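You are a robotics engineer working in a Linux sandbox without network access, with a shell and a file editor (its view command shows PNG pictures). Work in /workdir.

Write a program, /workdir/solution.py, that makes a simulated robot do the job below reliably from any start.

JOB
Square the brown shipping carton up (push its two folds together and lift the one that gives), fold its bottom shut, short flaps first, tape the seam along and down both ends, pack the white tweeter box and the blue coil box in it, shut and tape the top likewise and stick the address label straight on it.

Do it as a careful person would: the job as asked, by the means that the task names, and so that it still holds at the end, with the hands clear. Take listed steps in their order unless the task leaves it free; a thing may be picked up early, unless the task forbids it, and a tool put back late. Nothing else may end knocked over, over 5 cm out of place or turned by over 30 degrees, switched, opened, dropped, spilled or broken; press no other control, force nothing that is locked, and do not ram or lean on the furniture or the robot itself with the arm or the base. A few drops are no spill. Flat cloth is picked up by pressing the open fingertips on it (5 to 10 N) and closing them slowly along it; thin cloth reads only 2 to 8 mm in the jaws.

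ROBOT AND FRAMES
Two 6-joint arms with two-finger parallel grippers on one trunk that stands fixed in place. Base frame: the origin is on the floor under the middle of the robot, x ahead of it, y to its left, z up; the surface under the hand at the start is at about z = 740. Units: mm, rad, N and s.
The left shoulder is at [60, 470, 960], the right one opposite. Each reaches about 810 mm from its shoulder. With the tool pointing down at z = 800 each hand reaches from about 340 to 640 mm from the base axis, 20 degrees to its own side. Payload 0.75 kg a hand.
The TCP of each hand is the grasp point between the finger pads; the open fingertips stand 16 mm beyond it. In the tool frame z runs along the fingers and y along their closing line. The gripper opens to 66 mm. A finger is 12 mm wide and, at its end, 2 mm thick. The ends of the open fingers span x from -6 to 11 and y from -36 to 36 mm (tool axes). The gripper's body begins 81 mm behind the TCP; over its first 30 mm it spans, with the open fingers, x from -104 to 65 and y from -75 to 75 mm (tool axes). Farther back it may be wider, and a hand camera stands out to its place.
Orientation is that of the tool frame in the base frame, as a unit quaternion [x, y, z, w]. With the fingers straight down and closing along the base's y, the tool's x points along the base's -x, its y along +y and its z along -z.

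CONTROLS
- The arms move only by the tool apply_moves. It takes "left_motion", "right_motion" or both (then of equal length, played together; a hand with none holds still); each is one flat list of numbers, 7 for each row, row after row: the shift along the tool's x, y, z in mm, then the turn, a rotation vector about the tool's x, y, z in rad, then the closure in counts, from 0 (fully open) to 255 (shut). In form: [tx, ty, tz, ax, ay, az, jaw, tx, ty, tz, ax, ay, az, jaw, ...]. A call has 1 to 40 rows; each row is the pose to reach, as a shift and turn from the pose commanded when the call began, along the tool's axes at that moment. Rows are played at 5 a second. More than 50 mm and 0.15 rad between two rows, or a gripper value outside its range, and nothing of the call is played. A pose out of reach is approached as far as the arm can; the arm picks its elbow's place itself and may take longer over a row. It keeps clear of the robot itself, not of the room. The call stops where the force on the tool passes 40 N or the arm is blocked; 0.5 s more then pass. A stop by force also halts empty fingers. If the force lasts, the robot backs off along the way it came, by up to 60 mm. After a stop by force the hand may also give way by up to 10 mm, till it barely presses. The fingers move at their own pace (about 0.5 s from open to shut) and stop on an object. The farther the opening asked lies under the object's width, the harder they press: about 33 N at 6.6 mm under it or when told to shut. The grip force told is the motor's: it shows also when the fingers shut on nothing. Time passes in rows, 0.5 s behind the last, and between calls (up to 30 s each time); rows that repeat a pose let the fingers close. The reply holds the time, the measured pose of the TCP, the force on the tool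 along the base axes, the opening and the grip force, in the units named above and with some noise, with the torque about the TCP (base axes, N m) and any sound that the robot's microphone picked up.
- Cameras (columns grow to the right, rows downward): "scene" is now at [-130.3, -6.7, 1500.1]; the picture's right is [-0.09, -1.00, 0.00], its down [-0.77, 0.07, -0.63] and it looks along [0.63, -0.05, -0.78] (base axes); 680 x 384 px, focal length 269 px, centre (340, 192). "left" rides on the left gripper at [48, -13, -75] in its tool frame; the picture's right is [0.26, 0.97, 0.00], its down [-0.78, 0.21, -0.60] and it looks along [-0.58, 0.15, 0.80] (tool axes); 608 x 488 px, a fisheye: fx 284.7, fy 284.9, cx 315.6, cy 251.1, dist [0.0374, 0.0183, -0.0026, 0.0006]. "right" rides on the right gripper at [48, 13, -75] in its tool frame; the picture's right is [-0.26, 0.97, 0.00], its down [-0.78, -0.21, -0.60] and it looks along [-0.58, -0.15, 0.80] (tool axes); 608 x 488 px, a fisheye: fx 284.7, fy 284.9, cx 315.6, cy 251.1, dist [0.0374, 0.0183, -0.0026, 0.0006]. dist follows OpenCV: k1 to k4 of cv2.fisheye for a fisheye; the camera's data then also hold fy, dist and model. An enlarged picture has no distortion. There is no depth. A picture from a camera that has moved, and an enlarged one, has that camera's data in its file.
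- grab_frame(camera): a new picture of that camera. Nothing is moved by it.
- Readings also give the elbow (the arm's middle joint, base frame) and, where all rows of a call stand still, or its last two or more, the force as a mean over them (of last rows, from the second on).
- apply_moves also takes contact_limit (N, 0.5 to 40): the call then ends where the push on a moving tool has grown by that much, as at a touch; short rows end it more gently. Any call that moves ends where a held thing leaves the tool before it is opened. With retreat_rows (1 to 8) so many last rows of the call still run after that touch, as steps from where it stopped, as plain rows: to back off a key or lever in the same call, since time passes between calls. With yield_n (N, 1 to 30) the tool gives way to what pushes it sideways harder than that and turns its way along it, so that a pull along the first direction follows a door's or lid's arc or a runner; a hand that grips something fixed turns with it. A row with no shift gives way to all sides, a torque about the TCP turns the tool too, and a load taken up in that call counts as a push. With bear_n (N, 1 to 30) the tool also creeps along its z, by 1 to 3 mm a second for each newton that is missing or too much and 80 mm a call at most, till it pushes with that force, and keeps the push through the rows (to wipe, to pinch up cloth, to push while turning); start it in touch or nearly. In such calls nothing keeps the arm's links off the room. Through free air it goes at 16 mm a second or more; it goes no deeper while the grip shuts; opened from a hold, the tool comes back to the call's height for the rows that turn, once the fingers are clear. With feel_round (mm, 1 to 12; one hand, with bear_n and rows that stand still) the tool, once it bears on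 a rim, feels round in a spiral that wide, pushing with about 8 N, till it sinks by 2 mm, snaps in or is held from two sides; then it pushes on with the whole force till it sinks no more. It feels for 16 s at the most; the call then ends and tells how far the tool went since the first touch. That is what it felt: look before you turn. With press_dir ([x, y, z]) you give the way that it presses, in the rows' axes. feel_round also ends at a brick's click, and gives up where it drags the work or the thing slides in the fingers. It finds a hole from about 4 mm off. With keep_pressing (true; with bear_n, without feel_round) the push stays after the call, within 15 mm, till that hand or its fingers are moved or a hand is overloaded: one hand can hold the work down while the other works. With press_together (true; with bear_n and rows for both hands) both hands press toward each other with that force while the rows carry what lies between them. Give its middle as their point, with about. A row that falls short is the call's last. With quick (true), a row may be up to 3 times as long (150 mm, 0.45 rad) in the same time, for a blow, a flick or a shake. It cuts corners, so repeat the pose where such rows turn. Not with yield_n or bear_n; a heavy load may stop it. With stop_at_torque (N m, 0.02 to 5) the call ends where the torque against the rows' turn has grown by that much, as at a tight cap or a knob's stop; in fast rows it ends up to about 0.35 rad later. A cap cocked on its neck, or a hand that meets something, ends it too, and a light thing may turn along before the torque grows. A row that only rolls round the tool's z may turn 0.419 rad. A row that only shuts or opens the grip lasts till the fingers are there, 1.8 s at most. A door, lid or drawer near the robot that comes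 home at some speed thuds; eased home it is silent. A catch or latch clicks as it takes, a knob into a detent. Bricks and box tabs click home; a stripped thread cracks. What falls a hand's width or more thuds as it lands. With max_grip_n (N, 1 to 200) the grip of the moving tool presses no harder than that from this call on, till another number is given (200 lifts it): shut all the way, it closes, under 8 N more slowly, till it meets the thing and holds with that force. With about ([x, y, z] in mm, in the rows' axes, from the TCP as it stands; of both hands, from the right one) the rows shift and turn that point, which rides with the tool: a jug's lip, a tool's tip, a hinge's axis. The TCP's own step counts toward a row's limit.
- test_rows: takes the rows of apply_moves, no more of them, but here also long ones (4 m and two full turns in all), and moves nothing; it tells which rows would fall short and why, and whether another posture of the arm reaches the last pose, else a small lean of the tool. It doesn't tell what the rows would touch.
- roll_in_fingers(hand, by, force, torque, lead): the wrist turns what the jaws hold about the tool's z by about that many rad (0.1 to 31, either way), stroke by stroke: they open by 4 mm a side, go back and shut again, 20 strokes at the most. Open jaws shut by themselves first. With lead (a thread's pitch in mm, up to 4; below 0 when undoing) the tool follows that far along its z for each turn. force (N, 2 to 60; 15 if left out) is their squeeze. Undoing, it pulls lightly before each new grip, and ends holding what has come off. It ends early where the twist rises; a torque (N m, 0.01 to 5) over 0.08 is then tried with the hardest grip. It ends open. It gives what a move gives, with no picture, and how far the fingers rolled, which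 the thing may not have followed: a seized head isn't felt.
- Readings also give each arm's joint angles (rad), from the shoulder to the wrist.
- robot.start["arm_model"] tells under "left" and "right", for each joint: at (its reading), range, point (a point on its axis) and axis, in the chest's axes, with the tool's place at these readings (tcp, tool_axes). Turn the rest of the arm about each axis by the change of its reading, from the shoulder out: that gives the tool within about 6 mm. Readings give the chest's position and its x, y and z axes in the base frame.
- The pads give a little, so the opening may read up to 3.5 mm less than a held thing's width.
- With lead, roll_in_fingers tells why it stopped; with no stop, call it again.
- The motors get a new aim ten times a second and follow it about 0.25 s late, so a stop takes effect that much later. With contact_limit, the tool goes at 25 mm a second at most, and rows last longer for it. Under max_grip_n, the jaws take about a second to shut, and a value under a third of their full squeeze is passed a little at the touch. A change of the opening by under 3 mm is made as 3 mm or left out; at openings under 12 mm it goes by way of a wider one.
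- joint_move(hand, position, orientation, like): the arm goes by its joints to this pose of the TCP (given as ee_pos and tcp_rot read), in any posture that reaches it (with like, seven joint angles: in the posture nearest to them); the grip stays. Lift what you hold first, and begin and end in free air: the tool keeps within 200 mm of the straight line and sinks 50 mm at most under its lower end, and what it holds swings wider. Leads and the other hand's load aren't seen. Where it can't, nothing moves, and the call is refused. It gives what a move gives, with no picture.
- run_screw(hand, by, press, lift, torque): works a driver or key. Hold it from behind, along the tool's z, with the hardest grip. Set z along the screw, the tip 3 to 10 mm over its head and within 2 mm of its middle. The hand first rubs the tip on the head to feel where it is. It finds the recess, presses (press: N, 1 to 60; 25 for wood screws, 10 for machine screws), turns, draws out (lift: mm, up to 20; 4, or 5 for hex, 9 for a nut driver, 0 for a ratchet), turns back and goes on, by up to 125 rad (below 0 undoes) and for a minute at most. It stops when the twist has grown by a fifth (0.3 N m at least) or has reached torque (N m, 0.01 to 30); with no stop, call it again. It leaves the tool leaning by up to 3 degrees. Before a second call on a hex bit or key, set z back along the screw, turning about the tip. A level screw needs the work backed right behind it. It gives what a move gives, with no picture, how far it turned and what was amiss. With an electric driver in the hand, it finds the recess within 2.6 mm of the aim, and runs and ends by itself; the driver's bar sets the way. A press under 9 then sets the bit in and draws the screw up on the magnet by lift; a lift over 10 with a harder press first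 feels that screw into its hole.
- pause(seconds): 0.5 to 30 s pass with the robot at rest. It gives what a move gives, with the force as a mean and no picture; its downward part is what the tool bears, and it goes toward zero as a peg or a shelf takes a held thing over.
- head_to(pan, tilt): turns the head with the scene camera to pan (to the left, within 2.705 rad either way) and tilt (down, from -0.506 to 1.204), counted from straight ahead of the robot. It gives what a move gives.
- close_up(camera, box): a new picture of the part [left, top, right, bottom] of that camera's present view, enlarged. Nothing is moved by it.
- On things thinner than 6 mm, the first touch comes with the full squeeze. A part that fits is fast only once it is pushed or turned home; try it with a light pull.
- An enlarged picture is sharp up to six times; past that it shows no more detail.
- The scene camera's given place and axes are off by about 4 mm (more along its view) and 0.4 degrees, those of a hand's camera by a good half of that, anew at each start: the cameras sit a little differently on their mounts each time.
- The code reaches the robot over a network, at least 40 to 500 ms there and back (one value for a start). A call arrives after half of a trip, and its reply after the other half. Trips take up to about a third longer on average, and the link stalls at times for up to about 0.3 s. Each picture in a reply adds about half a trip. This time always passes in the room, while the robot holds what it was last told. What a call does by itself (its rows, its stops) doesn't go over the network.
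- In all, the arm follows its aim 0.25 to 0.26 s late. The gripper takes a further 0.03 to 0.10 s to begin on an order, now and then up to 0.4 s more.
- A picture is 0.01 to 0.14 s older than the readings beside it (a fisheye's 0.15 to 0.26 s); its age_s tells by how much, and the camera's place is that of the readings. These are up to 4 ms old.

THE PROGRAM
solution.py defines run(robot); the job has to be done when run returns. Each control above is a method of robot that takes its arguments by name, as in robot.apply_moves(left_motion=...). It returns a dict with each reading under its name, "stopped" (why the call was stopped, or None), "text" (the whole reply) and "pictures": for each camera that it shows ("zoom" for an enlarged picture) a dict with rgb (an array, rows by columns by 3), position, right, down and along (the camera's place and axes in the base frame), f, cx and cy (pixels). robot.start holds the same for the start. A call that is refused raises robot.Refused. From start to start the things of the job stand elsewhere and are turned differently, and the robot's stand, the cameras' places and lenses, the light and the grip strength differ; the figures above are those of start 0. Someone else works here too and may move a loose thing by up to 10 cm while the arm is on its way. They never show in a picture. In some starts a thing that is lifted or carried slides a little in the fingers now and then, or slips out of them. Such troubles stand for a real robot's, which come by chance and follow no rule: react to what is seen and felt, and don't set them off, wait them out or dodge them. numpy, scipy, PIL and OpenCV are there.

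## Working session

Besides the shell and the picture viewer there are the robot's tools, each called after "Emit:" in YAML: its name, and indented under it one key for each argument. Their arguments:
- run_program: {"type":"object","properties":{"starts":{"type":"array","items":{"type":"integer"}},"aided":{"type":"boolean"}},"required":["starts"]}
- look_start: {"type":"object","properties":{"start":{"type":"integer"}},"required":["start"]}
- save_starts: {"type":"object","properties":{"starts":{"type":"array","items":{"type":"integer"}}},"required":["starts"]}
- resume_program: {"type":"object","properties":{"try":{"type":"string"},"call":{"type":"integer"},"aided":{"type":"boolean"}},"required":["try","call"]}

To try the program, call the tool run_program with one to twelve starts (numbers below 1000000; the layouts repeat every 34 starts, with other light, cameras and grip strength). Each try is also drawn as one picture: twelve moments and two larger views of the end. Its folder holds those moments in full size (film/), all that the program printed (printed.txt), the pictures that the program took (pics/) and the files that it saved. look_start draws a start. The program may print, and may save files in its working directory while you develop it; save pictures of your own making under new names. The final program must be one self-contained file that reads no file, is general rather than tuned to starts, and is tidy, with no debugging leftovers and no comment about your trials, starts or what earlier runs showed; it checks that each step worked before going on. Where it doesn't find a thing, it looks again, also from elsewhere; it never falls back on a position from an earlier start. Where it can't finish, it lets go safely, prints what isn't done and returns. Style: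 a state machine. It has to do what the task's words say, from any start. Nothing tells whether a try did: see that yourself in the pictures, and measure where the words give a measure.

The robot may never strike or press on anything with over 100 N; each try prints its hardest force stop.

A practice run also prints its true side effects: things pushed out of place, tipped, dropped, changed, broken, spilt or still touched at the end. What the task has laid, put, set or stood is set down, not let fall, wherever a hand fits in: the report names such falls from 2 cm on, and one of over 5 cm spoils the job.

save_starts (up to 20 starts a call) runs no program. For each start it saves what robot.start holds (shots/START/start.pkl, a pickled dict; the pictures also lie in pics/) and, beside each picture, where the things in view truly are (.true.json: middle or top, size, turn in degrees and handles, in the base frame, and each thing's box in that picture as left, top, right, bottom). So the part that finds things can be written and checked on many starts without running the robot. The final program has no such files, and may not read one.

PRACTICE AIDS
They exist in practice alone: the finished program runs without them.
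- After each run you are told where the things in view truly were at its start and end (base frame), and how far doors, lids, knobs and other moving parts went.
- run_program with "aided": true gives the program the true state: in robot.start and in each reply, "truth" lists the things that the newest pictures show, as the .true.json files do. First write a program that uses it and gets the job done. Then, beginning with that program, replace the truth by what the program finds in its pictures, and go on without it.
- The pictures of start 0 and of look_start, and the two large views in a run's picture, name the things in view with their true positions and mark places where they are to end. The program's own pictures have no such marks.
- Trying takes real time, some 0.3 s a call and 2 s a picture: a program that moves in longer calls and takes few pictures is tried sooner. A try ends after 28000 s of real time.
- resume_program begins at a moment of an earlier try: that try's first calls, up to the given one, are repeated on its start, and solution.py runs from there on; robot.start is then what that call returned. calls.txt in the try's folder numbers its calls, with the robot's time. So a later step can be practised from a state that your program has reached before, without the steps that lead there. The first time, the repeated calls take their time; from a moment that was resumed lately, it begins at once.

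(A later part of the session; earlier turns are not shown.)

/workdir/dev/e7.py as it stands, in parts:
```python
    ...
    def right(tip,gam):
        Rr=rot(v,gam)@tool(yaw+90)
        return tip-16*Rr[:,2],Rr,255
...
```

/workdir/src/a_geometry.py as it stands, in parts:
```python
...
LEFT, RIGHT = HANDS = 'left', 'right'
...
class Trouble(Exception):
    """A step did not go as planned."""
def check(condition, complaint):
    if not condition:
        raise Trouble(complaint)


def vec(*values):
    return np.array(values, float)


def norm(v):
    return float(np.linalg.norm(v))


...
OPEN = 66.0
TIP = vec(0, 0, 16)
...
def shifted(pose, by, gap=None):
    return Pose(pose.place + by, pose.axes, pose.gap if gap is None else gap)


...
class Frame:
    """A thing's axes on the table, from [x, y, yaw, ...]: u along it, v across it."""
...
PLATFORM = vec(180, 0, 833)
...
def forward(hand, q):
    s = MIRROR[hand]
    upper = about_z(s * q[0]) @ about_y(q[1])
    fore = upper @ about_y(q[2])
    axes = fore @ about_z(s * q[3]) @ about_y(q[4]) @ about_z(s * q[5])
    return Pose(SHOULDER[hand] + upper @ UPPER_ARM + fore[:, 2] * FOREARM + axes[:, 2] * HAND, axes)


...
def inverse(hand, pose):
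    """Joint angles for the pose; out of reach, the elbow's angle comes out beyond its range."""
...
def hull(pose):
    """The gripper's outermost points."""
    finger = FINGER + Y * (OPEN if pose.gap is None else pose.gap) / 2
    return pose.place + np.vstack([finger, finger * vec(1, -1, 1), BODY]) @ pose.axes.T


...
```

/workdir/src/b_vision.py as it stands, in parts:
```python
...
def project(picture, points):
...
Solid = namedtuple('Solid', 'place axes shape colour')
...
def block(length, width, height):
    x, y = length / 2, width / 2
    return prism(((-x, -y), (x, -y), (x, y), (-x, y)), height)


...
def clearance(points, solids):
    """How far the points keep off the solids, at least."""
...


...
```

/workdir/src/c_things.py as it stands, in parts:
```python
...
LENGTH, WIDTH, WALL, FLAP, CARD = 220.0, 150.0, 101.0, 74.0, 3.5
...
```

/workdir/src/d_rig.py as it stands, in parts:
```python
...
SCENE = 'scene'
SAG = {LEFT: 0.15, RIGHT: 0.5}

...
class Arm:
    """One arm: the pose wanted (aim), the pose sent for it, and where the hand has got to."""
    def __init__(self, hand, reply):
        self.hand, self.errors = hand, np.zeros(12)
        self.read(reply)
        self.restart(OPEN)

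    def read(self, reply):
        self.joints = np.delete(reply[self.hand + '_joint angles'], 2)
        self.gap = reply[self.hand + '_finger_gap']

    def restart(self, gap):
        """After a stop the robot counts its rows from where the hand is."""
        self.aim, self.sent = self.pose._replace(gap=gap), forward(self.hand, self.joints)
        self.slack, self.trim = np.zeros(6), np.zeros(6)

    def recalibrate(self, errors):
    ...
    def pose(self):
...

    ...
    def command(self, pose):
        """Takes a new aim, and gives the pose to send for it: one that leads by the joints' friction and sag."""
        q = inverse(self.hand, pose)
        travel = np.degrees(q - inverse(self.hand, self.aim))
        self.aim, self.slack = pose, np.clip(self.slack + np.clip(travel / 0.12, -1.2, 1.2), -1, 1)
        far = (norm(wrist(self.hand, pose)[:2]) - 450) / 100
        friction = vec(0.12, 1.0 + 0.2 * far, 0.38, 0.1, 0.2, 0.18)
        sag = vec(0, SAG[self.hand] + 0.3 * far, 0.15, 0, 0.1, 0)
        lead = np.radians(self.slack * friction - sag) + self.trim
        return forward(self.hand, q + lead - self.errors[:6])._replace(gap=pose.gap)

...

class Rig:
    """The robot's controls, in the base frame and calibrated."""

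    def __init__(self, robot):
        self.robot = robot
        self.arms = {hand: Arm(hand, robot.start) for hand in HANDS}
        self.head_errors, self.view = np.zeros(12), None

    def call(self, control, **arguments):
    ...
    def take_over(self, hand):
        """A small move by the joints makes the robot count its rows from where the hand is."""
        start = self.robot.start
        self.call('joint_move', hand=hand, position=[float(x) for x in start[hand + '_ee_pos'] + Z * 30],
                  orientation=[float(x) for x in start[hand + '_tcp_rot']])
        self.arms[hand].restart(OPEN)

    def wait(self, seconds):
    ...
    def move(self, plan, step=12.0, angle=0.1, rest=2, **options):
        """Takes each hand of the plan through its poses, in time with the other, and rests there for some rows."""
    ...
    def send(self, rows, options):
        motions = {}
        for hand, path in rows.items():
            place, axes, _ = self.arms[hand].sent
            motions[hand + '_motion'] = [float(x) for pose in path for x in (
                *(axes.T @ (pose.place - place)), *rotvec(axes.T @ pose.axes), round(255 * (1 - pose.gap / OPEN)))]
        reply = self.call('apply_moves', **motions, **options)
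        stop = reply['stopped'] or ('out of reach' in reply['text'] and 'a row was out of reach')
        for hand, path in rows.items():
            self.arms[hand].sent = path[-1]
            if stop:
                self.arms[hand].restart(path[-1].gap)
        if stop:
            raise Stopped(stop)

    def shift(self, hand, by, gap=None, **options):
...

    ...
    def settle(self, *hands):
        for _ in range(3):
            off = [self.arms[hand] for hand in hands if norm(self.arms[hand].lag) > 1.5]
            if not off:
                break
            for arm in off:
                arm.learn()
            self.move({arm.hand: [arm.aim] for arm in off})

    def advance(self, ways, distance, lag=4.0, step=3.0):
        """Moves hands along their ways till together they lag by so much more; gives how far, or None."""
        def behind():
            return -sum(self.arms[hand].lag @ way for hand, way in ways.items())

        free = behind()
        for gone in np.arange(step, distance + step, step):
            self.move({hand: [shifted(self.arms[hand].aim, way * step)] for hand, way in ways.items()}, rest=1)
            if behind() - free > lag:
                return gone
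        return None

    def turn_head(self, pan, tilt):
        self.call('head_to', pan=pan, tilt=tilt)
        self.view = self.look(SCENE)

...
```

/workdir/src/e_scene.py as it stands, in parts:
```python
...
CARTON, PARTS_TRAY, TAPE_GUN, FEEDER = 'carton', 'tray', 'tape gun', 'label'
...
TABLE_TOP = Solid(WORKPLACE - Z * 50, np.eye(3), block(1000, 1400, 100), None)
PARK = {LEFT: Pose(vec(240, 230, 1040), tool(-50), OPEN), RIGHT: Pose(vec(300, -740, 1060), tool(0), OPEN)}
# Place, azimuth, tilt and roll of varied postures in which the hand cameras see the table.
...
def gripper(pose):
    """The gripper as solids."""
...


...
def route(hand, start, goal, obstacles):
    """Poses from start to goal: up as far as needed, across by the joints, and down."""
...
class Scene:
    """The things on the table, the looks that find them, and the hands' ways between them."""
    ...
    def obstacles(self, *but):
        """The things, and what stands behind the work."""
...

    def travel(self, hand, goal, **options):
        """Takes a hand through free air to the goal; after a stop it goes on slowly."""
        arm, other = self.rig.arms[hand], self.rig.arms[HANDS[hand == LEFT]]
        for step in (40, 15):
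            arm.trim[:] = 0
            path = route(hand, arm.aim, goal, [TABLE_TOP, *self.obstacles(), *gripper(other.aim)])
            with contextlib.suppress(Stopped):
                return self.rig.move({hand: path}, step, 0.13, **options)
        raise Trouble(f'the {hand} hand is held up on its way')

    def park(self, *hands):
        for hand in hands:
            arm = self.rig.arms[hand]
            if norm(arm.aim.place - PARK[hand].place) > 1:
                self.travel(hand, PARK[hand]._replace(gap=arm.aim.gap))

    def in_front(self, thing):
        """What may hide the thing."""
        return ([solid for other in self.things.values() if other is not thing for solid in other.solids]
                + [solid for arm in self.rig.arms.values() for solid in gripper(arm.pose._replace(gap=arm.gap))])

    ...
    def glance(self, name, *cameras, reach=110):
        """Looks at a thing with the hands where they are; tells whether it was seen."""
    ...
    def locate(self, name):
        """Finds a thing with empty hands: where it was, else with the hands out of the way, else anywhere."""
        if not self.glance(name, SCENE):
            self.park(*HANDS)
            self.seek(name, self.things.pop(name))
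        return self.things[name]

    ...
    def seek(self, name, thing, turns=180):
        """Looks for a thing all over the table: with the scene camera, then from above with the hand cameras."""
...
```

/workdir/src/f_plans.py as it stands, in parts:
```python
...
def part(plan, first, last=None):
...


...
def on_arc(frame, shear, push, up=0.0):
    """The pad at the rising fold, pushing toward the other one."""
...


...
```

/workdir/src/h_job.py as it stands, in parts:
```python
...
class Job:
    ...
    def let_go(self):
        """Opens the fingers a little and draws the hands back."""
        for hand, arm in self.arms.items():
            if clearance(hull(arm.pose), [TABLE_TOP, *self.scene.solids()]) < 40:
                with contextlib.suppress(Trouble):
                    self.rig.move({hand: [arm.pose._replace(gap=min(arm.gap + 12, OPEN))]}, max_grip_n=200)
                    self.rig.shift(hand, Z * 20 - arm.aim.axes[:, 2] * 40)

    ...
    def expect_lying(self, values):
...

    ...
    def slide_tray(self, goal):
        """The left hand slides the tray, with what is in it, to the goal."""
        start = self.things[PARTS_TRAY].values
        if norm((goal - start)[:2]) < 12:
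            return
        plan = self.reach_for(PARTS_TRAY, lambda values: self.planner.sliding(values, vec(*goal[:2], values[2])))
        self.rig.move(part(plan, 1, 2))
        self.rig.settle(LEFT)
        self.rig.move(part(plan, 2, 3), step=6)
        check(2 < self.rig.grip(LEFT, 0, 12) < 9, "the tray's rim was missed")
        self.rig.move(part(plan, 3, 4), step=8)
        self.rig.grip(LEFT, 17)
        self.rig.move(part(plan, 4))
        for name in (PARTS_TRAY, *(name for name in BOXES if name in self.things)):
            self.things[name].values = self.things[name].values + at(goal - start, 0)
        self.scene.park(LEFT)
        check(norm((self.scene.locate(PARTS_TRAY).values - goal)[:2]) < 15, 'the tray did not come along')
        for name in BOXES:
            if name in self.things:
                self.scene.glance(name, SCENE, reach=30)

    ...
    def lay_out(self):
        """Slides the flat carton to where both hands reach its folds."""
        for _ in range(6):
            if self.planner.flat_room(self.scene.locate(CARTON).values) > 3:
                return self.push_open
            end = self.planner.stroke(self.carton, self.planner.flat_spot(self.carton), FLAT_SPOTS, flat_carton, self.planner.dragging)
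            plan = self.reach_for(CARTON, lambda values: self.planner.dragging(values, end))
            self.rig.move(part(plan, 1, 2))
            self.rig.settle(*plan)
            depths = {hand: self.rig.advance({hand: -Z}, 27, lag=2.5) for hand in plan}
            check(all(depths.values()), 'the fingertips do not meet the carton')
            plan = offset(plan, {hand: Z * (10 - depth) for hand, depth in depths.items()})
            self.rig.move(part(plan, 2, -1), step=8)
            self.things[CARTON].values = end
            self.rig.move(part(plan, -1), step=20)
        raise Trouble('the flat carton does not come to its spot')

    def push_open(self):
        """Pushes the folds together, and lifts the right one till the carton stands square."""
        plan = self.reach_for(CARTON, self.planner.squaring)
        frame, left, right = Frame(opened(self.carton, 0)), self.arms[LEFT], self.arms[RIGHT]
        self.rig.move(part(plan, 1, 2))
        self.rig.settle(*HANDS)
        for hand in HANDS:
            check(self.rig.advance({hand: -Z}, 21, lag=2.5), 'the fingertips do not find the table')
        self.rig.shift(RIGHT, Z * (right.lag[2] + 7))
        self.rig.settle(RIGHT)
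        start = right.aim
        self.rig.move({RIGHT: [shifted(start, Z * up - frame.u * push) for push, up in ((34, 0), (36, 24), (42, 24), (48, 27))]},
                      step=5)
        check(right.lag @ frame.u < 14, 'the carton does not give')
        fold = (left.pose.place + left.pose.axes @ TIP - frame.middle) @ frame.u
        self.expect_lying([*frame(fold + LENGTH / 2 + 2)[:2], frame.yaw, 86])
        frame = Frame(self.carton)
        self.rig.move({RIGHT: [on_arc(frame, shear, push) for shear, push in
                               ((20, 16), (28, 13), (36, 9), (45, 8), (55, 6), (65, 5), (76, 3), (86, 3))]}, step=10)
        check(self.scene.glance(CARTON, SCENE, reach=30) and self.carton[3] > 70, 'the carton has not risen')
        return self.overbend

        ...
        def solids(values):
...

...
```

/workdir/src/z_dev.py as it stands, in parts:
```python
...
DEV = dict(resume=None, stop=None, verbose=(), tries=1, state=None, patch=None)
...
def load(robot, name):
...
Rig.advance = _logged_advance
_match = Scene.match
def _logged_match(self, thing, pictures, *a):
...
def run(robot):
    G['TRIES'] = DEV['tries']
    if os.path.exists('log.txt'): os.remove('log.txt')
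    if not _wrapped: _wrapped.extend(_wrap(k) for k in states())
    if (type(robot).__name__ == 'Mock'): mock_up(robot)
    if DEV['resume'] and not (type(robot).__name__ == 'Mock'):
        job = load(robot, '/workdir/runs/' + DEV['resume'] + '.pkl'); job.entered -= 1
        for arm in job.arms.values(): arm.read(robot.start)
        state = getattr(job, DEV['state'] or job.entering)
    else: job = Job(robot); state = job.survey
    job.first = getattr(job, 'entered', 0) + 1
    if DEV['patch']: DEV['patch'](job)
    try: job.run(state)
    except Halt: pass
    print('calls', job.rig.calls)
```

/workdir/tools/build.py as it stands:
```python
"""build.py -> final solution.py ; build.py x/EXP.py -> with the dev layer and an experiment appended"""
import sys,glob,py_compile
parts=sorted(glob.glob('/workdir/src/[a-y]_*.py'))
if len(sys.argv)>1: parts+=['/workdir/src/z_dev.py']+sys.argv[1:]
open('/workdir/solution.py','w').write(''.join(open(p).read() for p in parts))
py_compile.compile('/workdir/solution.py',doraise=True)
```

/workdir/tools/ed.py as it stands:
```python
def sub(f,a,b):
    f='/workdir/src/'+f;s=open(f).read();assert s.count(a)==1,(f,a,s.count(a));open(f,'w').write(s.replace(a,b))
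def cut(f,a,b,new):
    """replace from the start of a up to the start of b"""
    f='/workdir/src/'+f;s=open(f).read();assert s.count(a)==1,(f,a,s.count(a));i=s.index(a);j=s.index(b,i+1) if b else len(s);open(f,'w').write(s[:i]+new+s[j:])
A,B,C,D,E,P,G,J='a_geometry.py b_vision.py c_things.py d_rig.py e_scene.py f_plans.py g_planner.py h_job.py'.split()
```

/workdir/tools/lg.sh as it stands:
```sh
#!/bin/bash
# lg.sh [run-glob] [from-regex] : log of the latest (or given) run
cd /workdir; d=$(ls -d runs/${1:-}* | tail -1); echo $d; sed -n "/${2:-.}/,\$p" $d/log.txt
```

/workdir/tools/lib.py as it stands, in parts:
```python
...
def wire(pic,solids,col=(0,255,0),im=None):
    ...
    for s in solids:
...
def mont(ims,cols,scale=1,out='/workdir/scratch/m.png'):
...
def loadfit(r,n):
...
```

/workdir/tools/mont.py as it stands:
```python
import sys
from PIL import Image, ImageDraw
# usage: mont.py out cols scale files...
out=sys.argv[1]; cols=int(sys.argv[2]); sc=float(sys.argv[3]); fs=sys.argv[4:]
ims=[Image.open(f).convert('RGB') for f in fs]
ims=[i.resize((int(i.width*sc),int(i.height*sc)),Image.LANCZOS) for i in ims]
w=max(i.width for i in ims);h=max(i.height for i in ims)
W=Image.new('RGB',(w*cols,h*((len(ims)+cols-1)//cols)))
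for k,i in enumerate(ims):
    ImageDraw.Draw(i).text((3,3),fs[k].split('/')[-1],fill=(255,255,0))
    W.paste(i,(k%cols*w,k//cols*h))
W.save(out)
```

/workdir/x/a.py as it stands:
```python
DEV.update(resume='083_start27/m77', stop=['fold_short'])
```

View /workdir/scratch/m.png

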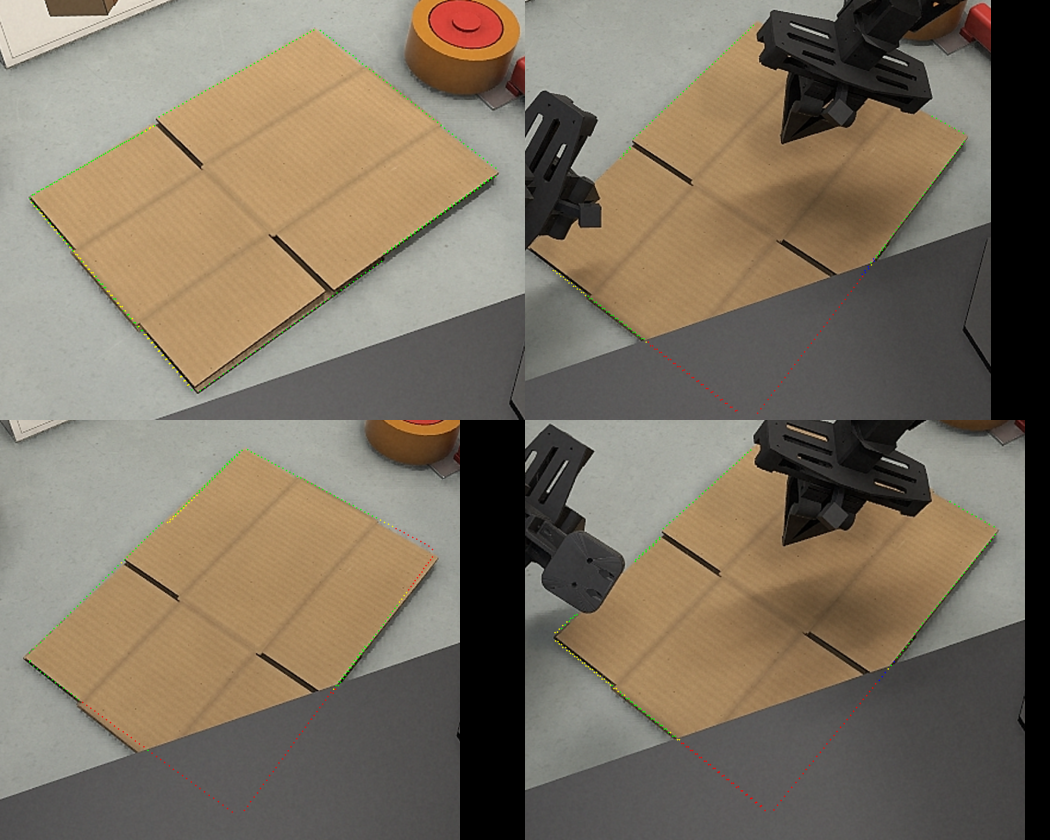

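```bash
cd /workdir/tools; cat > /tmp/e.py <<'E'
from ed import *
sub(D,"""        self.hand, self.errors = hand, np.zeros(12)
""","""        self.hand, self.errors = hand, np.zeros(12)
        self.friction, self.sag = vec(0.12, 1.0, 0.38, 0.1, 0.2, 0.18), vec(0, 0.3, 0.15, 0, 0.1, 0)
""")
sub(D,"""        self.slack, self.trim = np.zeros(6), np.zeros(6)
""","""        self.slack = np.zeros(6)
""")
cut(D,"        friction = vec(0.12, 1.0 + 0.2","class Rig","""        lead = np.radians(self.slack * (self.friction + SHOULDER_LIFT * 0.2 * far) - self.sag - SHOULDER_LIFT * 0.3 * far)
        return forward(self.hand, q + lead - self.errors[:6])._replace(gap=pose.gap)

    def learn(self):
        \"\"\"Adjusts friction and sag by what the hand, at rest in free air, misses its aim by; gives that miss.\"\"\"
        miss = np.degrees(inverse(self.hand, self.aim) - self.joints - self.errors[:6])
        share = 0.4 * np.clip(miss, -1, 1) * (np.abs(self.slack) == 1)
        self.friction, self.sag = np.maximum(self.friction + share * self.slack, 0), self.sag - share
        return miss


""")
sub(D,"SAG = {LEFT: 0.15, RIGHT: 0.5}","SHOULDER_LIFT = np.eye(6)[1]")
sub(D,"""                arm.learn()
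            self.move({arm""","""                miss = arm.learn()
                arm.slack = np.where(np.abs(miss) > 0.12, np.sign(miss), arm.slack)
            self.move({arm""")
cut(D,"        free = behind()\n","    def turn_head","""        free, under_way = behind() + 3, False
        for gone in np.arange(step, distance + step, step):
            before = behind()
            self.move({hand: [shifted(self.arms[hand].aim, way * step)] for hand, way in ways.items()}, rest=1)
            if not under_way and behind() - before < 0.4 * step * len(ways):
                free, under_way = behind(), True
            if behind() - free > lag:
                return gone
        return None

""")
sub(E,"""            arm.trim[:] = 0
""","")
sub(E,"""                return self.rig.move({hand: path}, step, 0.13, **options)
""","""                self.rig.move({hand: path}, step, 0.13, **options)
                arm.learn()
                return
""")
sub(E,"""PARK = {""","""ROBOT_BODY = Solid(PLATFORM - vec(300, 0, 30), np.eye(3), block(600, 1200, 60), None)
PARK = {""")
sub(E,"""        return ([solid for other in self.things.values() if other is not thing for solid in other.solids]
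""","""        return ([ROBOT_BODY] + [solid for other in self.things.values() if other is not thing for solid in other.solids]
""")
sub(E,"self.seek(name, self.things.pop(name))","self.seek(name, self.things[name], 88)")
sub(J,"depths = {hand: self.rig.advance({hand: -Z}, 27, lag=2.5) for hand in plan}","depths = {hand: self.rig.advance({hand: -Z}, 30, lag=4 + 2 * (hand == LEFT)) for hand in plan}")
sub(J,"""            self.rig.move(part(plan, 1, 2))
            self.rig.settle(*plan)
            depths""","""            self.rig.move(part(plan, 1, 2))
            depths""")
sub('z_dev.py',"""        for arm in job.arms.values(): arm.read(robot.start)
""","""        for arm in job.arms.values():
            arm.read(robot.start)
            if not hasattr(arm, 'friction'): arm.friction, arm.sag = vec(0.12, 1.0, 0.38, 0.1, 0.2, 0.18), vec(0, 0.3, 0.15, 0, 0.1, 0)
""")
sub('z_dev.py',"_match = Scene.match","""_learn = Arm.learn
def _logged_learn(self):
    m = _learn(self); open('joints.txt', 'a').write('%s %s\\n' % (self.hand, ' '.join('%.2f' % x for x in (*np.degrees(self.joints), *self.slack, *m, *self.friction, *self.sag)))); return m
Arm.learn = _logged_learn
_match = Scene.match""")
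E
python3 /tmp/e.py 2>&1 || PYTHONPATH=. python3 /tmp/e.py; cd ..; cat > /tmp/t.py <<'E'
from lib import *
thing,pics,others,f=loadfit('085',154)
p=pics[0];im=wire(p,[ROBOT_BODY]);P=project(p,np.linspace(vec(180,-600,833),vec(180,100,833),40))
for q in P: cv2.circle(im,tuple(q.astype(int)),2,(0,0,255),-1)
mont([im],1)
E
PYTHONPATH=tools python3 /tmp/t.py
```

```text
Traceback (most recent call last):
  File "/tmp/e.py", line 1, in <module>
    from ed import *
ModuleNotFoundError: No module named 'ed'Traceback (most recent call last):
  File "/tmp/t.py", line 1, in <module>
    from lib import *
  File "/workdir/tools/lib.py", line 3, in <module>
    for _f in sorted(_g.glob('/workdir/src/[a-y]_*.py')): exec(compile(open(_f).read(),_f,'exec'),globals())
                                                          ~~~~^^^^^^^^^^^^^^^^^^^^^^^^^^^^^^^^^^^^^^^^^^^^^^
  File "/workdir/src/a_geometry.py", line 13, in <module>
    import cv2
ModuleNotFoundError: No module named 'cv2'
```

View /workdir/scratch/m.png

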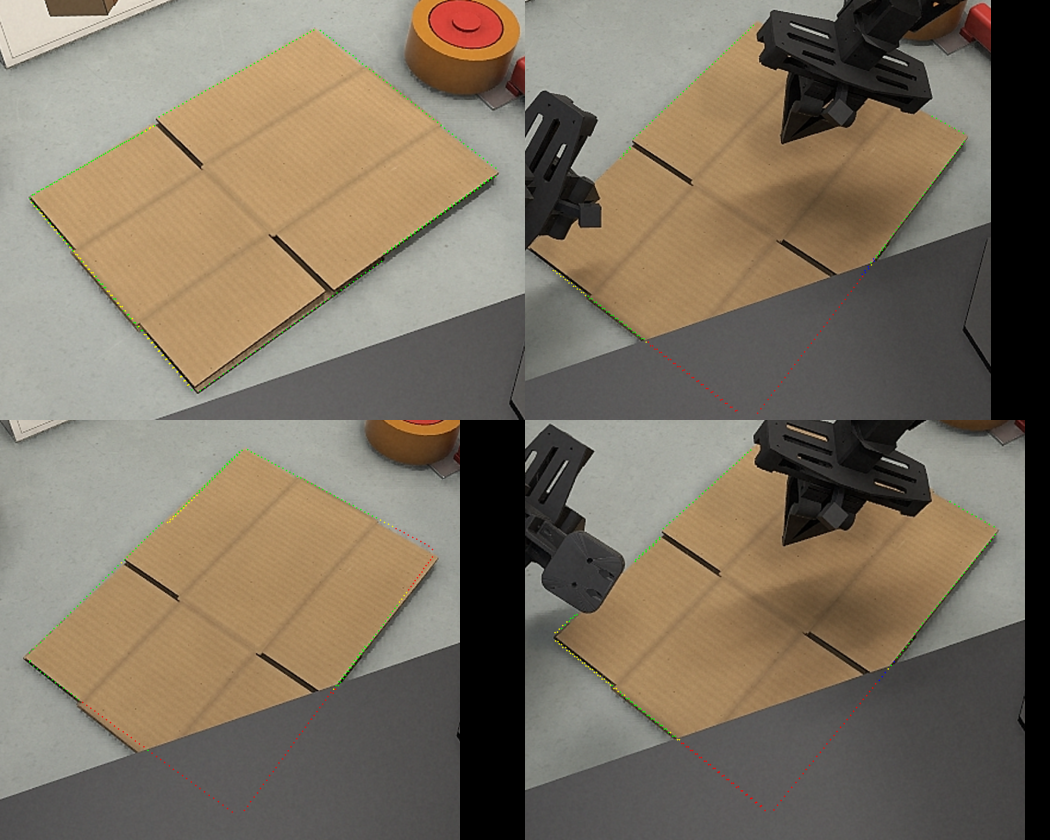

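```bash
cd /workdir/tools; grep -c friction ../src/d_rig.py; python3 - < /tmp/t.py
```

```text
5
```

View /workdir/scratch/m.png

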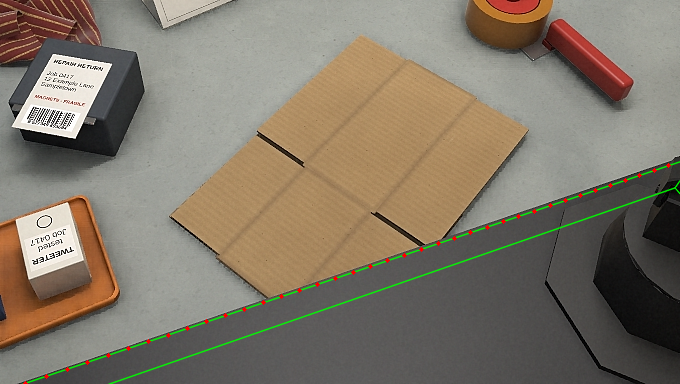

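```bash
cd /workdir; python3 tools/build.py x/a.py && timeout 300 python3 tools/mock.py 27
```

```text
survey 0 | make_room 6 | lay_out 14 | push_open 21 | overbend 29 | stand_up 37 | fold_short 47 | calls 47
mock 27 calls 47 rows 598 pics 1
```

Emit:
resume_program:
  try: "083_start27"
  call: 77
  aided: true

```text
start 27: the program ran to its end; ended at 301 s after 71 calls; force stops 1, the hardest at 40 N; side effects: none; picture: runs/086_start27/film.png
truly, at the start (base frame, mm): brown shipping carton middle [383.0, -249.0, 742.0], turned -73.0 degrees; white tweeter box middle [339.0, 22.0, 769.0], turned 93.0 degrees; brown shipping carton inside top [340.0, -262.0, 818.0], turned -73.0 degrees; blue coil box middle [330.0, 111.0, 765.0], turned 97.0 degrees; address label middle [507.0, 14.0, 815.0], turned -123.0 degrees; orange parts tray middle [335.0, 66.0, 746.0], turned 95.0 degrees; label feeder middle [529.0, -1.0, 777.0], turned -123.0 degrees; brown shipping carton back wall middle [427.0, -392.0, 751.0], turned to 178.0 degrees (shut 90.0, open 0.0); brown shipping carton back top flap middle [512.0, -365.0, 751.0], turned to 0.0 degrees (shut 90.0, open 0.0); brown shipping carton back bottom flap middle [343.0, -418.0, 751.0], turned to 0.0 degrees (shut 90.0, open 0.0); brown shipping carton left top flap middle [453.0, -190.0, 748.0], turned to 0.0 degrees (shut 90.0, open 0.0); brown shipping carton left wall middle [372.0, -215.0, 748.0], turned to 2.0 degrees (shut 90.0, open 0.0); brown shipping carton front top flap middle [467.0, -222.0, 742.0], turned to 0.0 degrees (shut 90.0, open 0.0); brown shipping carton front bottom flap middle [298.0, -275.0, 742.0], turned to 0.0 degrees (shut 90.0, open 0.0); red tape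 gun middle [460.0, -595.0, 769.0], turned 10.0 degrees; brown shipping carton left bottom flap middle [291.0, -241.0, 748.0], turned to 0.0 degrees (shut 90.0, open 0.0)
truly, at the end (base frame, mm): brown shipping carton middle [351.0, -177.0, 742.0], turned -78.0 degrees; white tweeter box middle [336.0, 62.0, 769.0], turned 93.0 degrees; brown shipping carton inside top [308.0, -187.0, 818.0], turned -78.0 degrees; blue coil box middle [329.0, 152.0, 765.0], turned 97.0 degrees; address label middle [507.0, 14.0, 815.0], turned -123.0 degrees; orange parts tray middle [332.0, 107.0, 746.0], turned 95.0 degrees; red tape gun middle [460.0, -595.0, 769.0], turned 10.0 degrees; lid middle [-130.0, -730.0, 973.0], turned 90.0 degrees
truly, parts that move: brown shipping carton back wall turns from 90 (shut) to 0 (open) degrees: 178 at the start, 166 to 178 on the way, 178 at the end; brown shipping carton back top flap turns from 90 (shut) to 0 (open) degrees: 0 at the start, 0 to 0.1 on the way, -0 at the end; brown shipping carton back bottom flap turns from 90 (shut) to 0 (open) degrees: 0 at the start, 0 to 0.2 on the way, 0.2 at the end; brown shipping carton left top flap turns from 90 (shut) to 0 (open) degrees: 0 at the start, -1.1 to 0 on the way, -1.1 at the end; brown shipping carton left wall turns from 90 (shut) to 0 (open) degrees: 2 at the start, 2 to 14 on the way, 2 at the end; brown shipping carton front top flap turns from 90 (shut) to 0 (open) degrees: 0 at the start, 0 to 0.9 on the way, 0.9 at the end; brown shipping carton front bottom flap turns from 90 (shut) to 0 (open) degrees: 0 at the start, 0 to 0.5 on the way, 0.5 at the end; brown shipping carton left bottom flap turns from 90 (shut) to 0 (open) degrees: 0 at the start, -0.8 to 0 on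 the way, -0.8 at the end
lay_out 77 | push_open 124 | push_open: the carton does not give
Not done: square the carton, shut the bottom, pack the boxes, shut the top, stick the label on, put the tray back.
calls 148
```

```bash
cd /workdir; tools/lg.sh
```

```text
runs/086_start27
STATE lay_out 77 t=0
  see 78 carton 411,-319,-72 0.79/174  C 383,-249,742 y-73 t0 I 340,-262,818
  see 79 carton 412,-321,-72 0.74/164  C 383,-249,742 y-73 t0 I 340,-262,818
  m 80 l 366,-168,825 lag 2,1,-5 g0 F-10,22,4
  m 81 r 419,-340,831 lag 1,1,1 g0 F2,-1,4
  see 84 carton 411,-316,-72 0.74/205 bw=178 lw=2 rw=2 C 383,-249,742 y-73 t0 I 340,-262,818
  m 85 l 363,-167,767 lag 0,-4,5 g0 F2,-6,5 r 417,-335,763 lag 0,0,1 g0 F2,-1,5
  adv 93 24.0 l 365,-168,748 lag 2,-5,10
  adv 98 15.0 r 417,-334,753 lag 0,1,6
  m 99 l 328,-149,748 lag 6,-4,10 g0 F8,-19,-0 r 340,-326,753 lag 9,-1,6 g0 F14,-1,1
  m 100 l 322,-143,808 lag -0,1,-7 g0 F4,-9,-9 r 330,-324,824 lag 0,1,-1 g0 F-2,-0,-10
  see 101 carton 342,-309,-84 0.76/58 bw=178 lw=2 C 327,-237,742 y-83 t0 I 283,-242,818
  see 102 carton 343,-309,-84 0.74/56 bw=178 lw=2 C 327,-237,742 y-83 t0 I 283,-242,818
  m 103 l 324,-150,824 lag -1,0,-6 g0 F-1,0,-9
  m 104 r 348,-327,835 lag 3,2,5 g0 F-12,-0,1
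  see 107 carton 343,-308,-84 0.73/157 bw=178 lw=2 C 327,-237,742 y-83 t0 I 283,-242,818
  m 108 l 327,-151,766 lag 1,-2,4 g0 F-7,18,7 r 347,-326,765 lag 1,1,3 g0 F4,1,5
  adv 116 24.0 l 329,-154,749 lag 3,-5,11
  adv 121 15.0 r 346,-327,753 lag 1,1,6
  m 122 l 348,-165,748 lag -3,-6,10 g0 F-12,24,9 r 355,-334,753 lag 4,5,6 g0 F-12,4,11
  m 123 l 352,-158,811 lag 2,1,-5 g0 F9,-22,-8 r 351,-339,824 lag 1,0,-1 g0 F-1,1,-11
  see 124 carton 354,-316,-86 0.68/56 bw=178 lw=2 C 340,-244,742 y-85 t0 I 296,-247,818
STATE push_open 124 t=0
  see 125 carton 354,-316,-86 0.71/60 bw=178 lw=2 C 340,-244,742 y-85 t0 I 296,-247,818
  m 126 l 338,-106,825 lag 1,0,-5 g0 F10,-19,-7
  m 127 r 369,-476,840 lag 2,2,2 g66 F-11,4,0
  see 130 carton 354,-315,-85 0.73/179 bw=178 lw=2 C 340,-244,742 y-85 t0 I 296,-247,818
  m 131 l 341,-124,752 lag 2,-2,3 g0 F-10,18,7 r 366,-475,758 lag -0,2,1 g66 F3,-1,6
  m 132 l 338,-122,750 lag -0,-1,1 g0 F4,-6,4 r 365,-477,756 lag -1,1,-1 g66 F0,-2,5
  adv 135 9.0 l 338,-123,743 lag -1,-1,3
  adv 139 12.0 r 364,-477,748 lag -2,1,3
  m 140 r 360,-475,749 lag -5,3,-5 g66 F2,1,-10
  m 141 r 365,-477,753 lag -1,0,-2 g66 F-3,2,-9
  m 142 r 367,-478,755 lag 0,-0,-0 g66 F-2,-1,-8
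  m 143 r 370,-454,785 lag 7,-24,3 g66 F10,-31,-3
  ! 144 stopped in row 3 (left hand): the force on the tool passed its limit at 40 N (the readings are from after the 
  m 144 l 346,-119,743 lag 0,0,0 g9 F4,-5,3
  m 145 r 381,-483,789 lag 8,-25,2 g66 F-1,1,-8
  m 146 r 377,-489,849 lag 5,-23,2 g66 F-2,2,-11
  m 147 l 237,231,1025 lag -3,1,1 g12 F8,-12,4
  m 148 r 297,-756,1051 lag -3,-16,7 g66 F0,1,-8
```

```bash
cd /workdir; cat dev/e14.py | head -70; grep -n "left" runs/086_start27/joints.txt | awk '{printf "%s q2=%s q3=%s s=%s,%s,%s miss=%s,%s,%s,%s f=%s,%s sag=%s,%s\n",$1,$3,$4,$8,$9,$10,$14,$15,$16,$18,$21,$22,$27,$28}'; cat runs/013_start27/printed.txt | tail -20
```

```text
def run(robot):
    b=Bot(robot,'014_start27/up');L,R='left','right'
    u,c,yaw,D=[b.v[k] for k in ('u','c','yaw','D')];v=np.cross(Z,u)
    RR=b.cmd[R][1];off=V(0,-33,16);pl,RL=b.cmd[L]
    def arc(th,push=0,dz=0):
        t=np.radians(th);return D+150*np.cos(t)*u+Z*(150*np.sin(t)+dz)-u*push-RR@off
    def wait(t):
        for k in range(t//30): b.r.pause(seconds=30)
    def tube():
        s=state(b,V(400,-230,800),130);C=b.truth['C'];yaw=C['yaw'];u=rot(Z,yaw)@X;v=np.cross(Z,u);print('tube',s,C['centre'],yaw)
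        return V(*C['centre'][:2],740),yaw,u,v
    b.go(R,arc(86,3,-4),step=5)
    b.play({L:b.line(L,[(pl-u*10+Z*8,RL),(pl-u*100+Z*120,RL),(pl-u*200+Z*250,RL)],step=15)})
    b.play({R:b.line(R,[(arc(a,3,-6),None) for a in (90,95,100,105,110,115,120,125,130,132)],step=10)})
    wait(90);tube()
    b.play({R:b.line(R,[(arc(a,3,12),None) for a in (128,120,110,100,95)]+[(arc(90,0,70),None)],step=10)})
    c,yaw,u,v=tube();b.mark('sq')
    Rp=tool(yaw+90,15);p=c-140*v+Z*156
    b.go(R,b.cmd[R][0]+Z*20,jaw=255)
    b.play({R:b.line(R,[(p+Z*60,Rp),(p,Rp),(p+v*62,Rp),(p+v*40+Z*90,Rp,0)],step=15)})
    c,yaw,u,v=tube()
    Rg=tool(yaw+90,50,90);g=c+u*45-v*88+Z*152-Rg[:,2]*16
    path=b.line(R,[(g-v*55+Z*60,Rg),(g-v*55,Rg),(g,Rg)],step=15);show(R,b.q(R),path)
    b.play({R:path});b.rep(R)
    g=g+Z*22-v*4;b.go(R,g,jaw=255,step=5);b.rep(R);tube()
    b.v=dict(u=u,v=v,yaw=yaw);b.mark('pinch')
    g2=V(450,-195,1065);Rz=rot(Z,-88-yaw)
    path=[(g+(g2-g)*V(k/16,k/16,min(1,k/10)),rot(u,-50*max(0,k-3)/13)@Rg,255) for k in range(1,17)];show(R,b.q(R),path)
    b.play({R:path});box(b)
    b.play({R:b.line(R,[(g2,Rz@rot(u,-58)@Rg),(g2-Z*60,None)],step=10)});box(b)
    for k in range(8):
        b.go(R,b.cmd[R][0]-Z*8,step=4);cen,W=box(b);print(b.pose(R)[0],b.force(R))
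        if cen[2]<868: break
    b.mark('stood')
1:left q2=54.89 q3=53.57 s=1.00,1.00,-1.00 miss=0.13,-0.73,0.70,-0.52 f=0.71,0.38 sag=0.59,0.15
3:left q2=47.38 q3=68.70 s=0.02,-1.00,-0.97 miss=-0.09,-0.57,0.05,0.05 f=0.71,0.38 sag=0.59,0.15
5:left q2=44.92 q3=69.79 s=-1.00,-1.00,1.00 miss=-0.01,-0.60,0.36,-0.11 f=0.95,0.52 sag=0.83,0.01
7:left q2=55.52 q3=64.69 s=1.00,1.00,-1.00 miss=0.01,-0.00,0.41,0.26 f=0.95,0.36 sag=0.84,-0.16
11:left q2=-12.61 q3=107.31 s=-1.00,-1.00,1.00 miss=0.03,1.17,-0.93,0.79 f=0.95,0.36 sag=0.84,-0.16
L1R2 lz 755.9 15.8 h 0.0
30 d 378 z 0 F 24 dl 0 th 2/0|30 d 377 z 19 F 20 dl 0 th 2/3|36 d 377 z 22 F 27 dl 0 th 2/3|42 d 377 z 23 F 31 dl 0 th 2/4|48 d 376 z 24 F 35 dl 0 th 11/0|
L1R5 lz 755.9 18.2 h 6.9
30 d 370 z 10 F 17 dl 1 th 2/0|30 d 370 z 33 F 10 dl 1 th 2/4|36 d 368 z 35 F 17 dl 1 th 12/0|
STOP stopped in row 21 (left hand): the force on the tool passed its limit at 40 N (the reading
L2R2 lz 766.3 6.4 h 0.1
30 d 373 z 0 F 22 dl -0 th 2/0|30 d 372 z 11 F 22 dl -1 th 2/2|36 d 372 z 12 F 26 dl -1 th 2/2|42 d 372 z 14 F 32 dl -2 th 2/2|48 d 372 z 14 F 37 dl -2 th 2/2|STOP stopped in row 2 (right hand): the force on the tool passed its limit at 40 N (the reading
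54 d 374 z 14 F 0 dl -2 th 2/0|
L2R5 lz 777.4 5.1 h 6.4
30 d 355 z 8 F 5 dl -1 th 2/0|30 d 354 z 30 F 2 dl -1 th 2/0|36 d 349 z 32 F 3 dl -1 th 2/0|42 d 343 z 32 F 3 dl -1 th 2/0|48 d 338 z 32 F 3 dl -1 th 2/0|54 d 333 z 32 F 3 dl -1 th 2/0|
L3R2 lz 791.2 15.6 h 0.5
30 d 357 z 2 F 6 dl -4 th 2/0|30 d 354 z 23 F 2 dl -5 th 2/0|36 d 348 z 24 F 2 dl -5 th 2/0|42 d 342 z 25 F 2 dl -5 th 2/0|48 d 336 z 27 F 3 dl -5 th 2/0|54 d 329 z 27 F 3 dl -5 th 2/0|
L3R5 lz 789.6 18.6 h 6.9
30 d 356 z 11 F 9 dl -3 th 2/0|30 d 355 z 28 F 3 dl -4 th 2/3|36 d 352 z 29 F 7 dl -4 th 2/3|42 d 346 z 31 F 7 dl -5 th 2/4|48 d 340 z 33 F 8 dl -5 th 2/4|54 d 334 z 35 F 9 dl -6 th 2/4|
```

```bash
cd /workdir; ls runs/086_start27/film; python3 tools/mont.py scratch/m.png 2 0.9 runs/086_start27/film/*1[01]*.png | tail -1
```

```text
00_185s.png
01_195s.png
02_206s.png
03_206s.png
04_217s.png
05_231s.png
06_244s.png
07_258s.png
08_271s.png
09_271s.png
10_288s.png
11_301s.png
```

```bash
cd /workdir; python3 - <<'E'
import pickle,numpy as np,glob
np.set_printoptions(precision=0,suppress=True,linewidth=200)
for f in sorted(glob.glob('runs/081_start*/D.pkl')):
    d=pickle.load(open(f,'rb'))
    try: print(f[9:16],np.array([l for l in d[2]],float)[:,2])
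    except Exception as e: print(d[2][:2])
E
awk '/^right/{printf "%s q2=%s q3=%s s=%s,%s,%s miss=%s,%s,%s,%s f=%s,%s sag=%s,%s\n",$1,$3,$4,$8,$9,$10,$14,$15,$16,$18,$21,$22,$27,$28}' runs/086_start27/joints.txt
```

```text
[('left', array([ 1.,  1.,  1.,  1., -1., -1.]), array([ 0., -0.,  0., -0., -0.,  0.]), 320.89803798925436, array([-1.,  0.,  1.])), ('left', array([-1.,  1., -1.,  1.,  1., -1.]), array([-0., -1.,  1.,  1., -0., -0.]), 484.02810922045666, array([-0.,  1.,  2.]))]
[('left', array([ 1.,  1.,  1.,  1., -1., -1.]), array([ 0.,  1.,  0., -2., -0.,  1.]), 320.89803798925425, array([ 1.,  1., -9.])), ('left', array([-1.,  1., -1.,  1.,  1., -1.]), array([-0.,  0.,  0., -1., -1.,  0.]), 484.0281092204566, array([ 2.,  3., -8.]))]
[('left', array([ 1.,  1.,  1.,  1., -1., -1.]), array([-0., -0.,  0.,  0., -0., -0.]), 320.89803798925425, array([1., 0., 2.])), ('left', array([-1.,  1., -1.,  1.,  1., -1.]), array([-0., -0.,  1.,  0., -0., -1.]), 484.0281092204566, array([-1.,  1.,  0.]))]
[('left', array([ 1.,  1.,  1.,  1., -1., -1.]), array([ 0., -0.,  0.,  0., -0., -1.]), 320.89803798925425, array([ 0., -0.,  1.])), ('left', array([-1.,  1., -1.,  1.,  1., -1.]), array([-0., -0.,  0.,  0., -0., -0.]), 484.02810922045666, array([0., 1., 2.]))]
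[('left', array([ 1.,  1.,  1.,  1., -1., -1.]), array([ 0., -0.,  0., -1., -0.,  1.]), 320.89803798925425, array([-0.,  0., -1.])), ('left', array([-1.,  1., -1.,  1.,  1., -1.]), array([-0., -0.,  0., -0., -0., -0.]), 484.02810922045666, array([1., 2., 0.]))]
right q2=11.80 q3=123.99 s=1.00,1.00,1.00 miss=-0.08,-0.12,0.42,-0.42 f=0.95,0.55 sag=0.35,-0.02
right q2=0.97 q3=138.83 s=-0.20,0.20,-1.00 miss=-0.51,0.58,0.57,-0.12 f=0.95,0.55 sag=0.35,-0.02
right q2=6.59 q3=125.88 s=-1.00,1.00,-1.00 miss=-0.12,-0.04,0.44,-0.36 f=0.93,0.37 sag=0.37,-0.19
right q2=19.42 q3=128.97 s=0.36,1.00,1.00 miss=0.04,0.12,0.04,-0.51 f=0.98,0.39 sag=0.32,-0.21
right q2=20.91 q3=129.20 s=0.36,-0.20,0.95 miss=-0.25,-0.98,-0.18,-0.25 f=0.98,0.39 sag=0.32,-0.21
right q2=20.28 q3=128.92 s=-1.00,-1.00,-1.00 miss=0.04,-0.35,0.11,-0.19 f=1.12,0.35 sag=0.46,-0.25
right q2=-0.11 q3=88.98 s=-1.00,-1.00,-1.00 miss=2.39,0.02,1.31,1.50 f=1.12,0.00 sag=0.46,-0.65
```

```bash
cd /workdir/tools; python3 - <<'E'
from ed import *
sub(D,"""        self.friction, self.sag = vec(0.12, 1.0, 0.38, 0.1, 0.2, 0.18), vec(0, 0.3, 0.15, 0, 0.1, 0)
""","""        self.play = vec((0.12, 1.1, 0.38, 0.1, 0.2, 0.18), (0, -0.5, -0.1, 0, -0.1, 0))     # friction and sag
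""")
sub(D,"""        self.slack = np.zeros(6)
""","""        self.slack, self.trim = np.zeros(6), np.zeros((2, 6))
""")
sub(D,"""        self.gap = reply[self.hand + '_finger_gap']
""","""        self.gap = reply[self.hand + '_finger_gap']
        self.reading = vec(*reply[self.hand + '_ee_pos']), vec(*reply[self.hand + '_tcp_rot'])
""")
cut(D,"        lead = np.radians(self.slack * (self.fr","class Rig","""        friction, sag = self.play + self.trim + np.outer((0.2, -0.3), SHOULDER_LIFT) * far
        lead = np.radians(self.slack * friction + sag)
        return forward(self.hand, q + lead - self.errors[:6])._replace(gap=pose.gap)

    def shortfall(self):
        \"\"\"The friction and the sag that would explain what the hand, at rest in free air, misses its aim by.\"\"\"
        miss = np.clip(np.degrees(inverse(self.hand, self.aim) - self.joints - self.errors[:6]), -1, 1)
        return vec(self.slack, np.ones(6)) * miss * (np.abs(self.slack) > 0.9), miss


""")
sub(D,"""                miss = arm.learn()
""","""                change, miss = arm.shortfall()
                arm.trim += 0.4 * change
""")
cut(D,"        start = self.robot.start\n","        self.arms[hand].restart(OPEN)","""        place, rotation = self.arms[hand].reading
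        self.call('joint_move', hand=hand, position=(place + Z * 30).tolist(), orientation=rotation.tolist())
""")
sub(D,"        self.arms[hand].restart(OPEN)\n","        self.arms[hand].restart(self.arms[hand].aim.gap)\n")
sub(D,"""            self.arms[hand].sent = path[-1]
            if stop:
                self.arms[hand].restart(path[-1].gap)
        if stop:
""","""            self.arms[hand].sent = path[-1]
        if stop:
            for hand, arm in self.arms.items():
                arm.restart(rows[hand][-1].gap if hand in rows else arm.aim.gap)
""")
cut(E,"        for step in (40, 15):","    def park","""        for step in (40, 15, 15):
            arm.trim[:] = 0
            path = route(hand, arm.aim, goal, [TABLE_TOP, *self.obstacles(), *gripper(other.aim)])
            with contextlib.suppress(Stopped):
                self.rig.move({hand: path}, step, 0.13, **options)
                if norm(arm.lag) < 15:
                    arm.play += arm.shortfall()[0] * [[0.08], [0.2]]
                    return
                self.rig.take_over(hand)
        raise Trouble(f'the {hand} hand is held up on its way')

""")
cut(J,"        for hand, arm in self.arms.items():\n            if clearance","    # ---","""        things = [TABLE_TOP, *self.scene.solids()]
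        near = {hand: arm.pose._replace(gap=min(arm.gap + 12, OPEN)) for hand, arm in self.arms.items()
                if clearance(hull(arm.pose), things) < 40}
        for back in (0, 1) if near else ():
            with contextlib.suppress(Trouble):
                self.rig.move({hand: [shifted(pose, back * (Z * 20 - pose.axes[:, 2] * 40))] for hand, pose in near.items()},
                              max_grip_n=200)

""")
cut(J,"        start = right.aim\n","        check(self.scene.glance(CARTON, SCENE, reach=30) and","""        self.rig.shift(RIGHT, -frame.u * 12)
        check(self.rig.advance({RIGHT: -frame.u}, 48, lag=15), 'the folds were missed')
        self.rig.move({RIGHT: [shifted(right.aim, Z * 24), shifted(right.aim, Z * 27 - frame.u * 7)]}, step=4)
        fold = (left.aim.place + left.aim.axes @ TIP - frame.middle) @ frame.u
        self.expect_lying([*frame(fold + LENGTH / 2 + 2)[:2], frame.yaw, 86])
        frame = Frame(self.carton)
        self.rig.move({RIGHT: [on_arc(frame, shear, push) for shear, push in
                               ((20, 22), (28, 16), (36, 12), (45, 9), (55, 7), (65, 5), (76, 4), (86, 3))]}, step=10)
""")
cut('z_dev.py',"            if not hasattr(arm, 'friction')","        state = getattr(job, DEV","""            if not hasattr(arm, 'play'): arm.play, arm.trim = vec((0.12, 1.1, 0.38, 0.1, 0.2, 0.18), (0, -0.5, -0.1, 0, -0.1, 0)), np.zeros((2, 6))
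""")
cut('z_dev.py',"_learn = Arm.learn","_match = Scene.match","")
E
cd ..; cat > x/a.py <<'E'
DEV.update(resume='086_start27/m124', stop=['fold_short'])
E
python3 tools/build.py x/a.py && timeout 300 python3 tools/mock.py 27; head -3 runs/086_start27/calls.txt | cut -c1-150; sed -n '122,126p' runs/086_start27/calls.txt | cut -c1-100
```

```text
survey 0 | make_room 6 | lay_out 16 | push_open 23 | overbend 37 | stand_up 45 | fold_short 57 | calls 57
mock 27 calls 57 rows 627 pics 1
1 1.0 s joint_move
2 1.9 s joint_move
3 8.6 s apply_moves
122 250.6 s apply_moves
123 252.5 s apply_moves
124 252.7 s close_up
125 253.1 s close_up
126 257.9 s apply_moves
```

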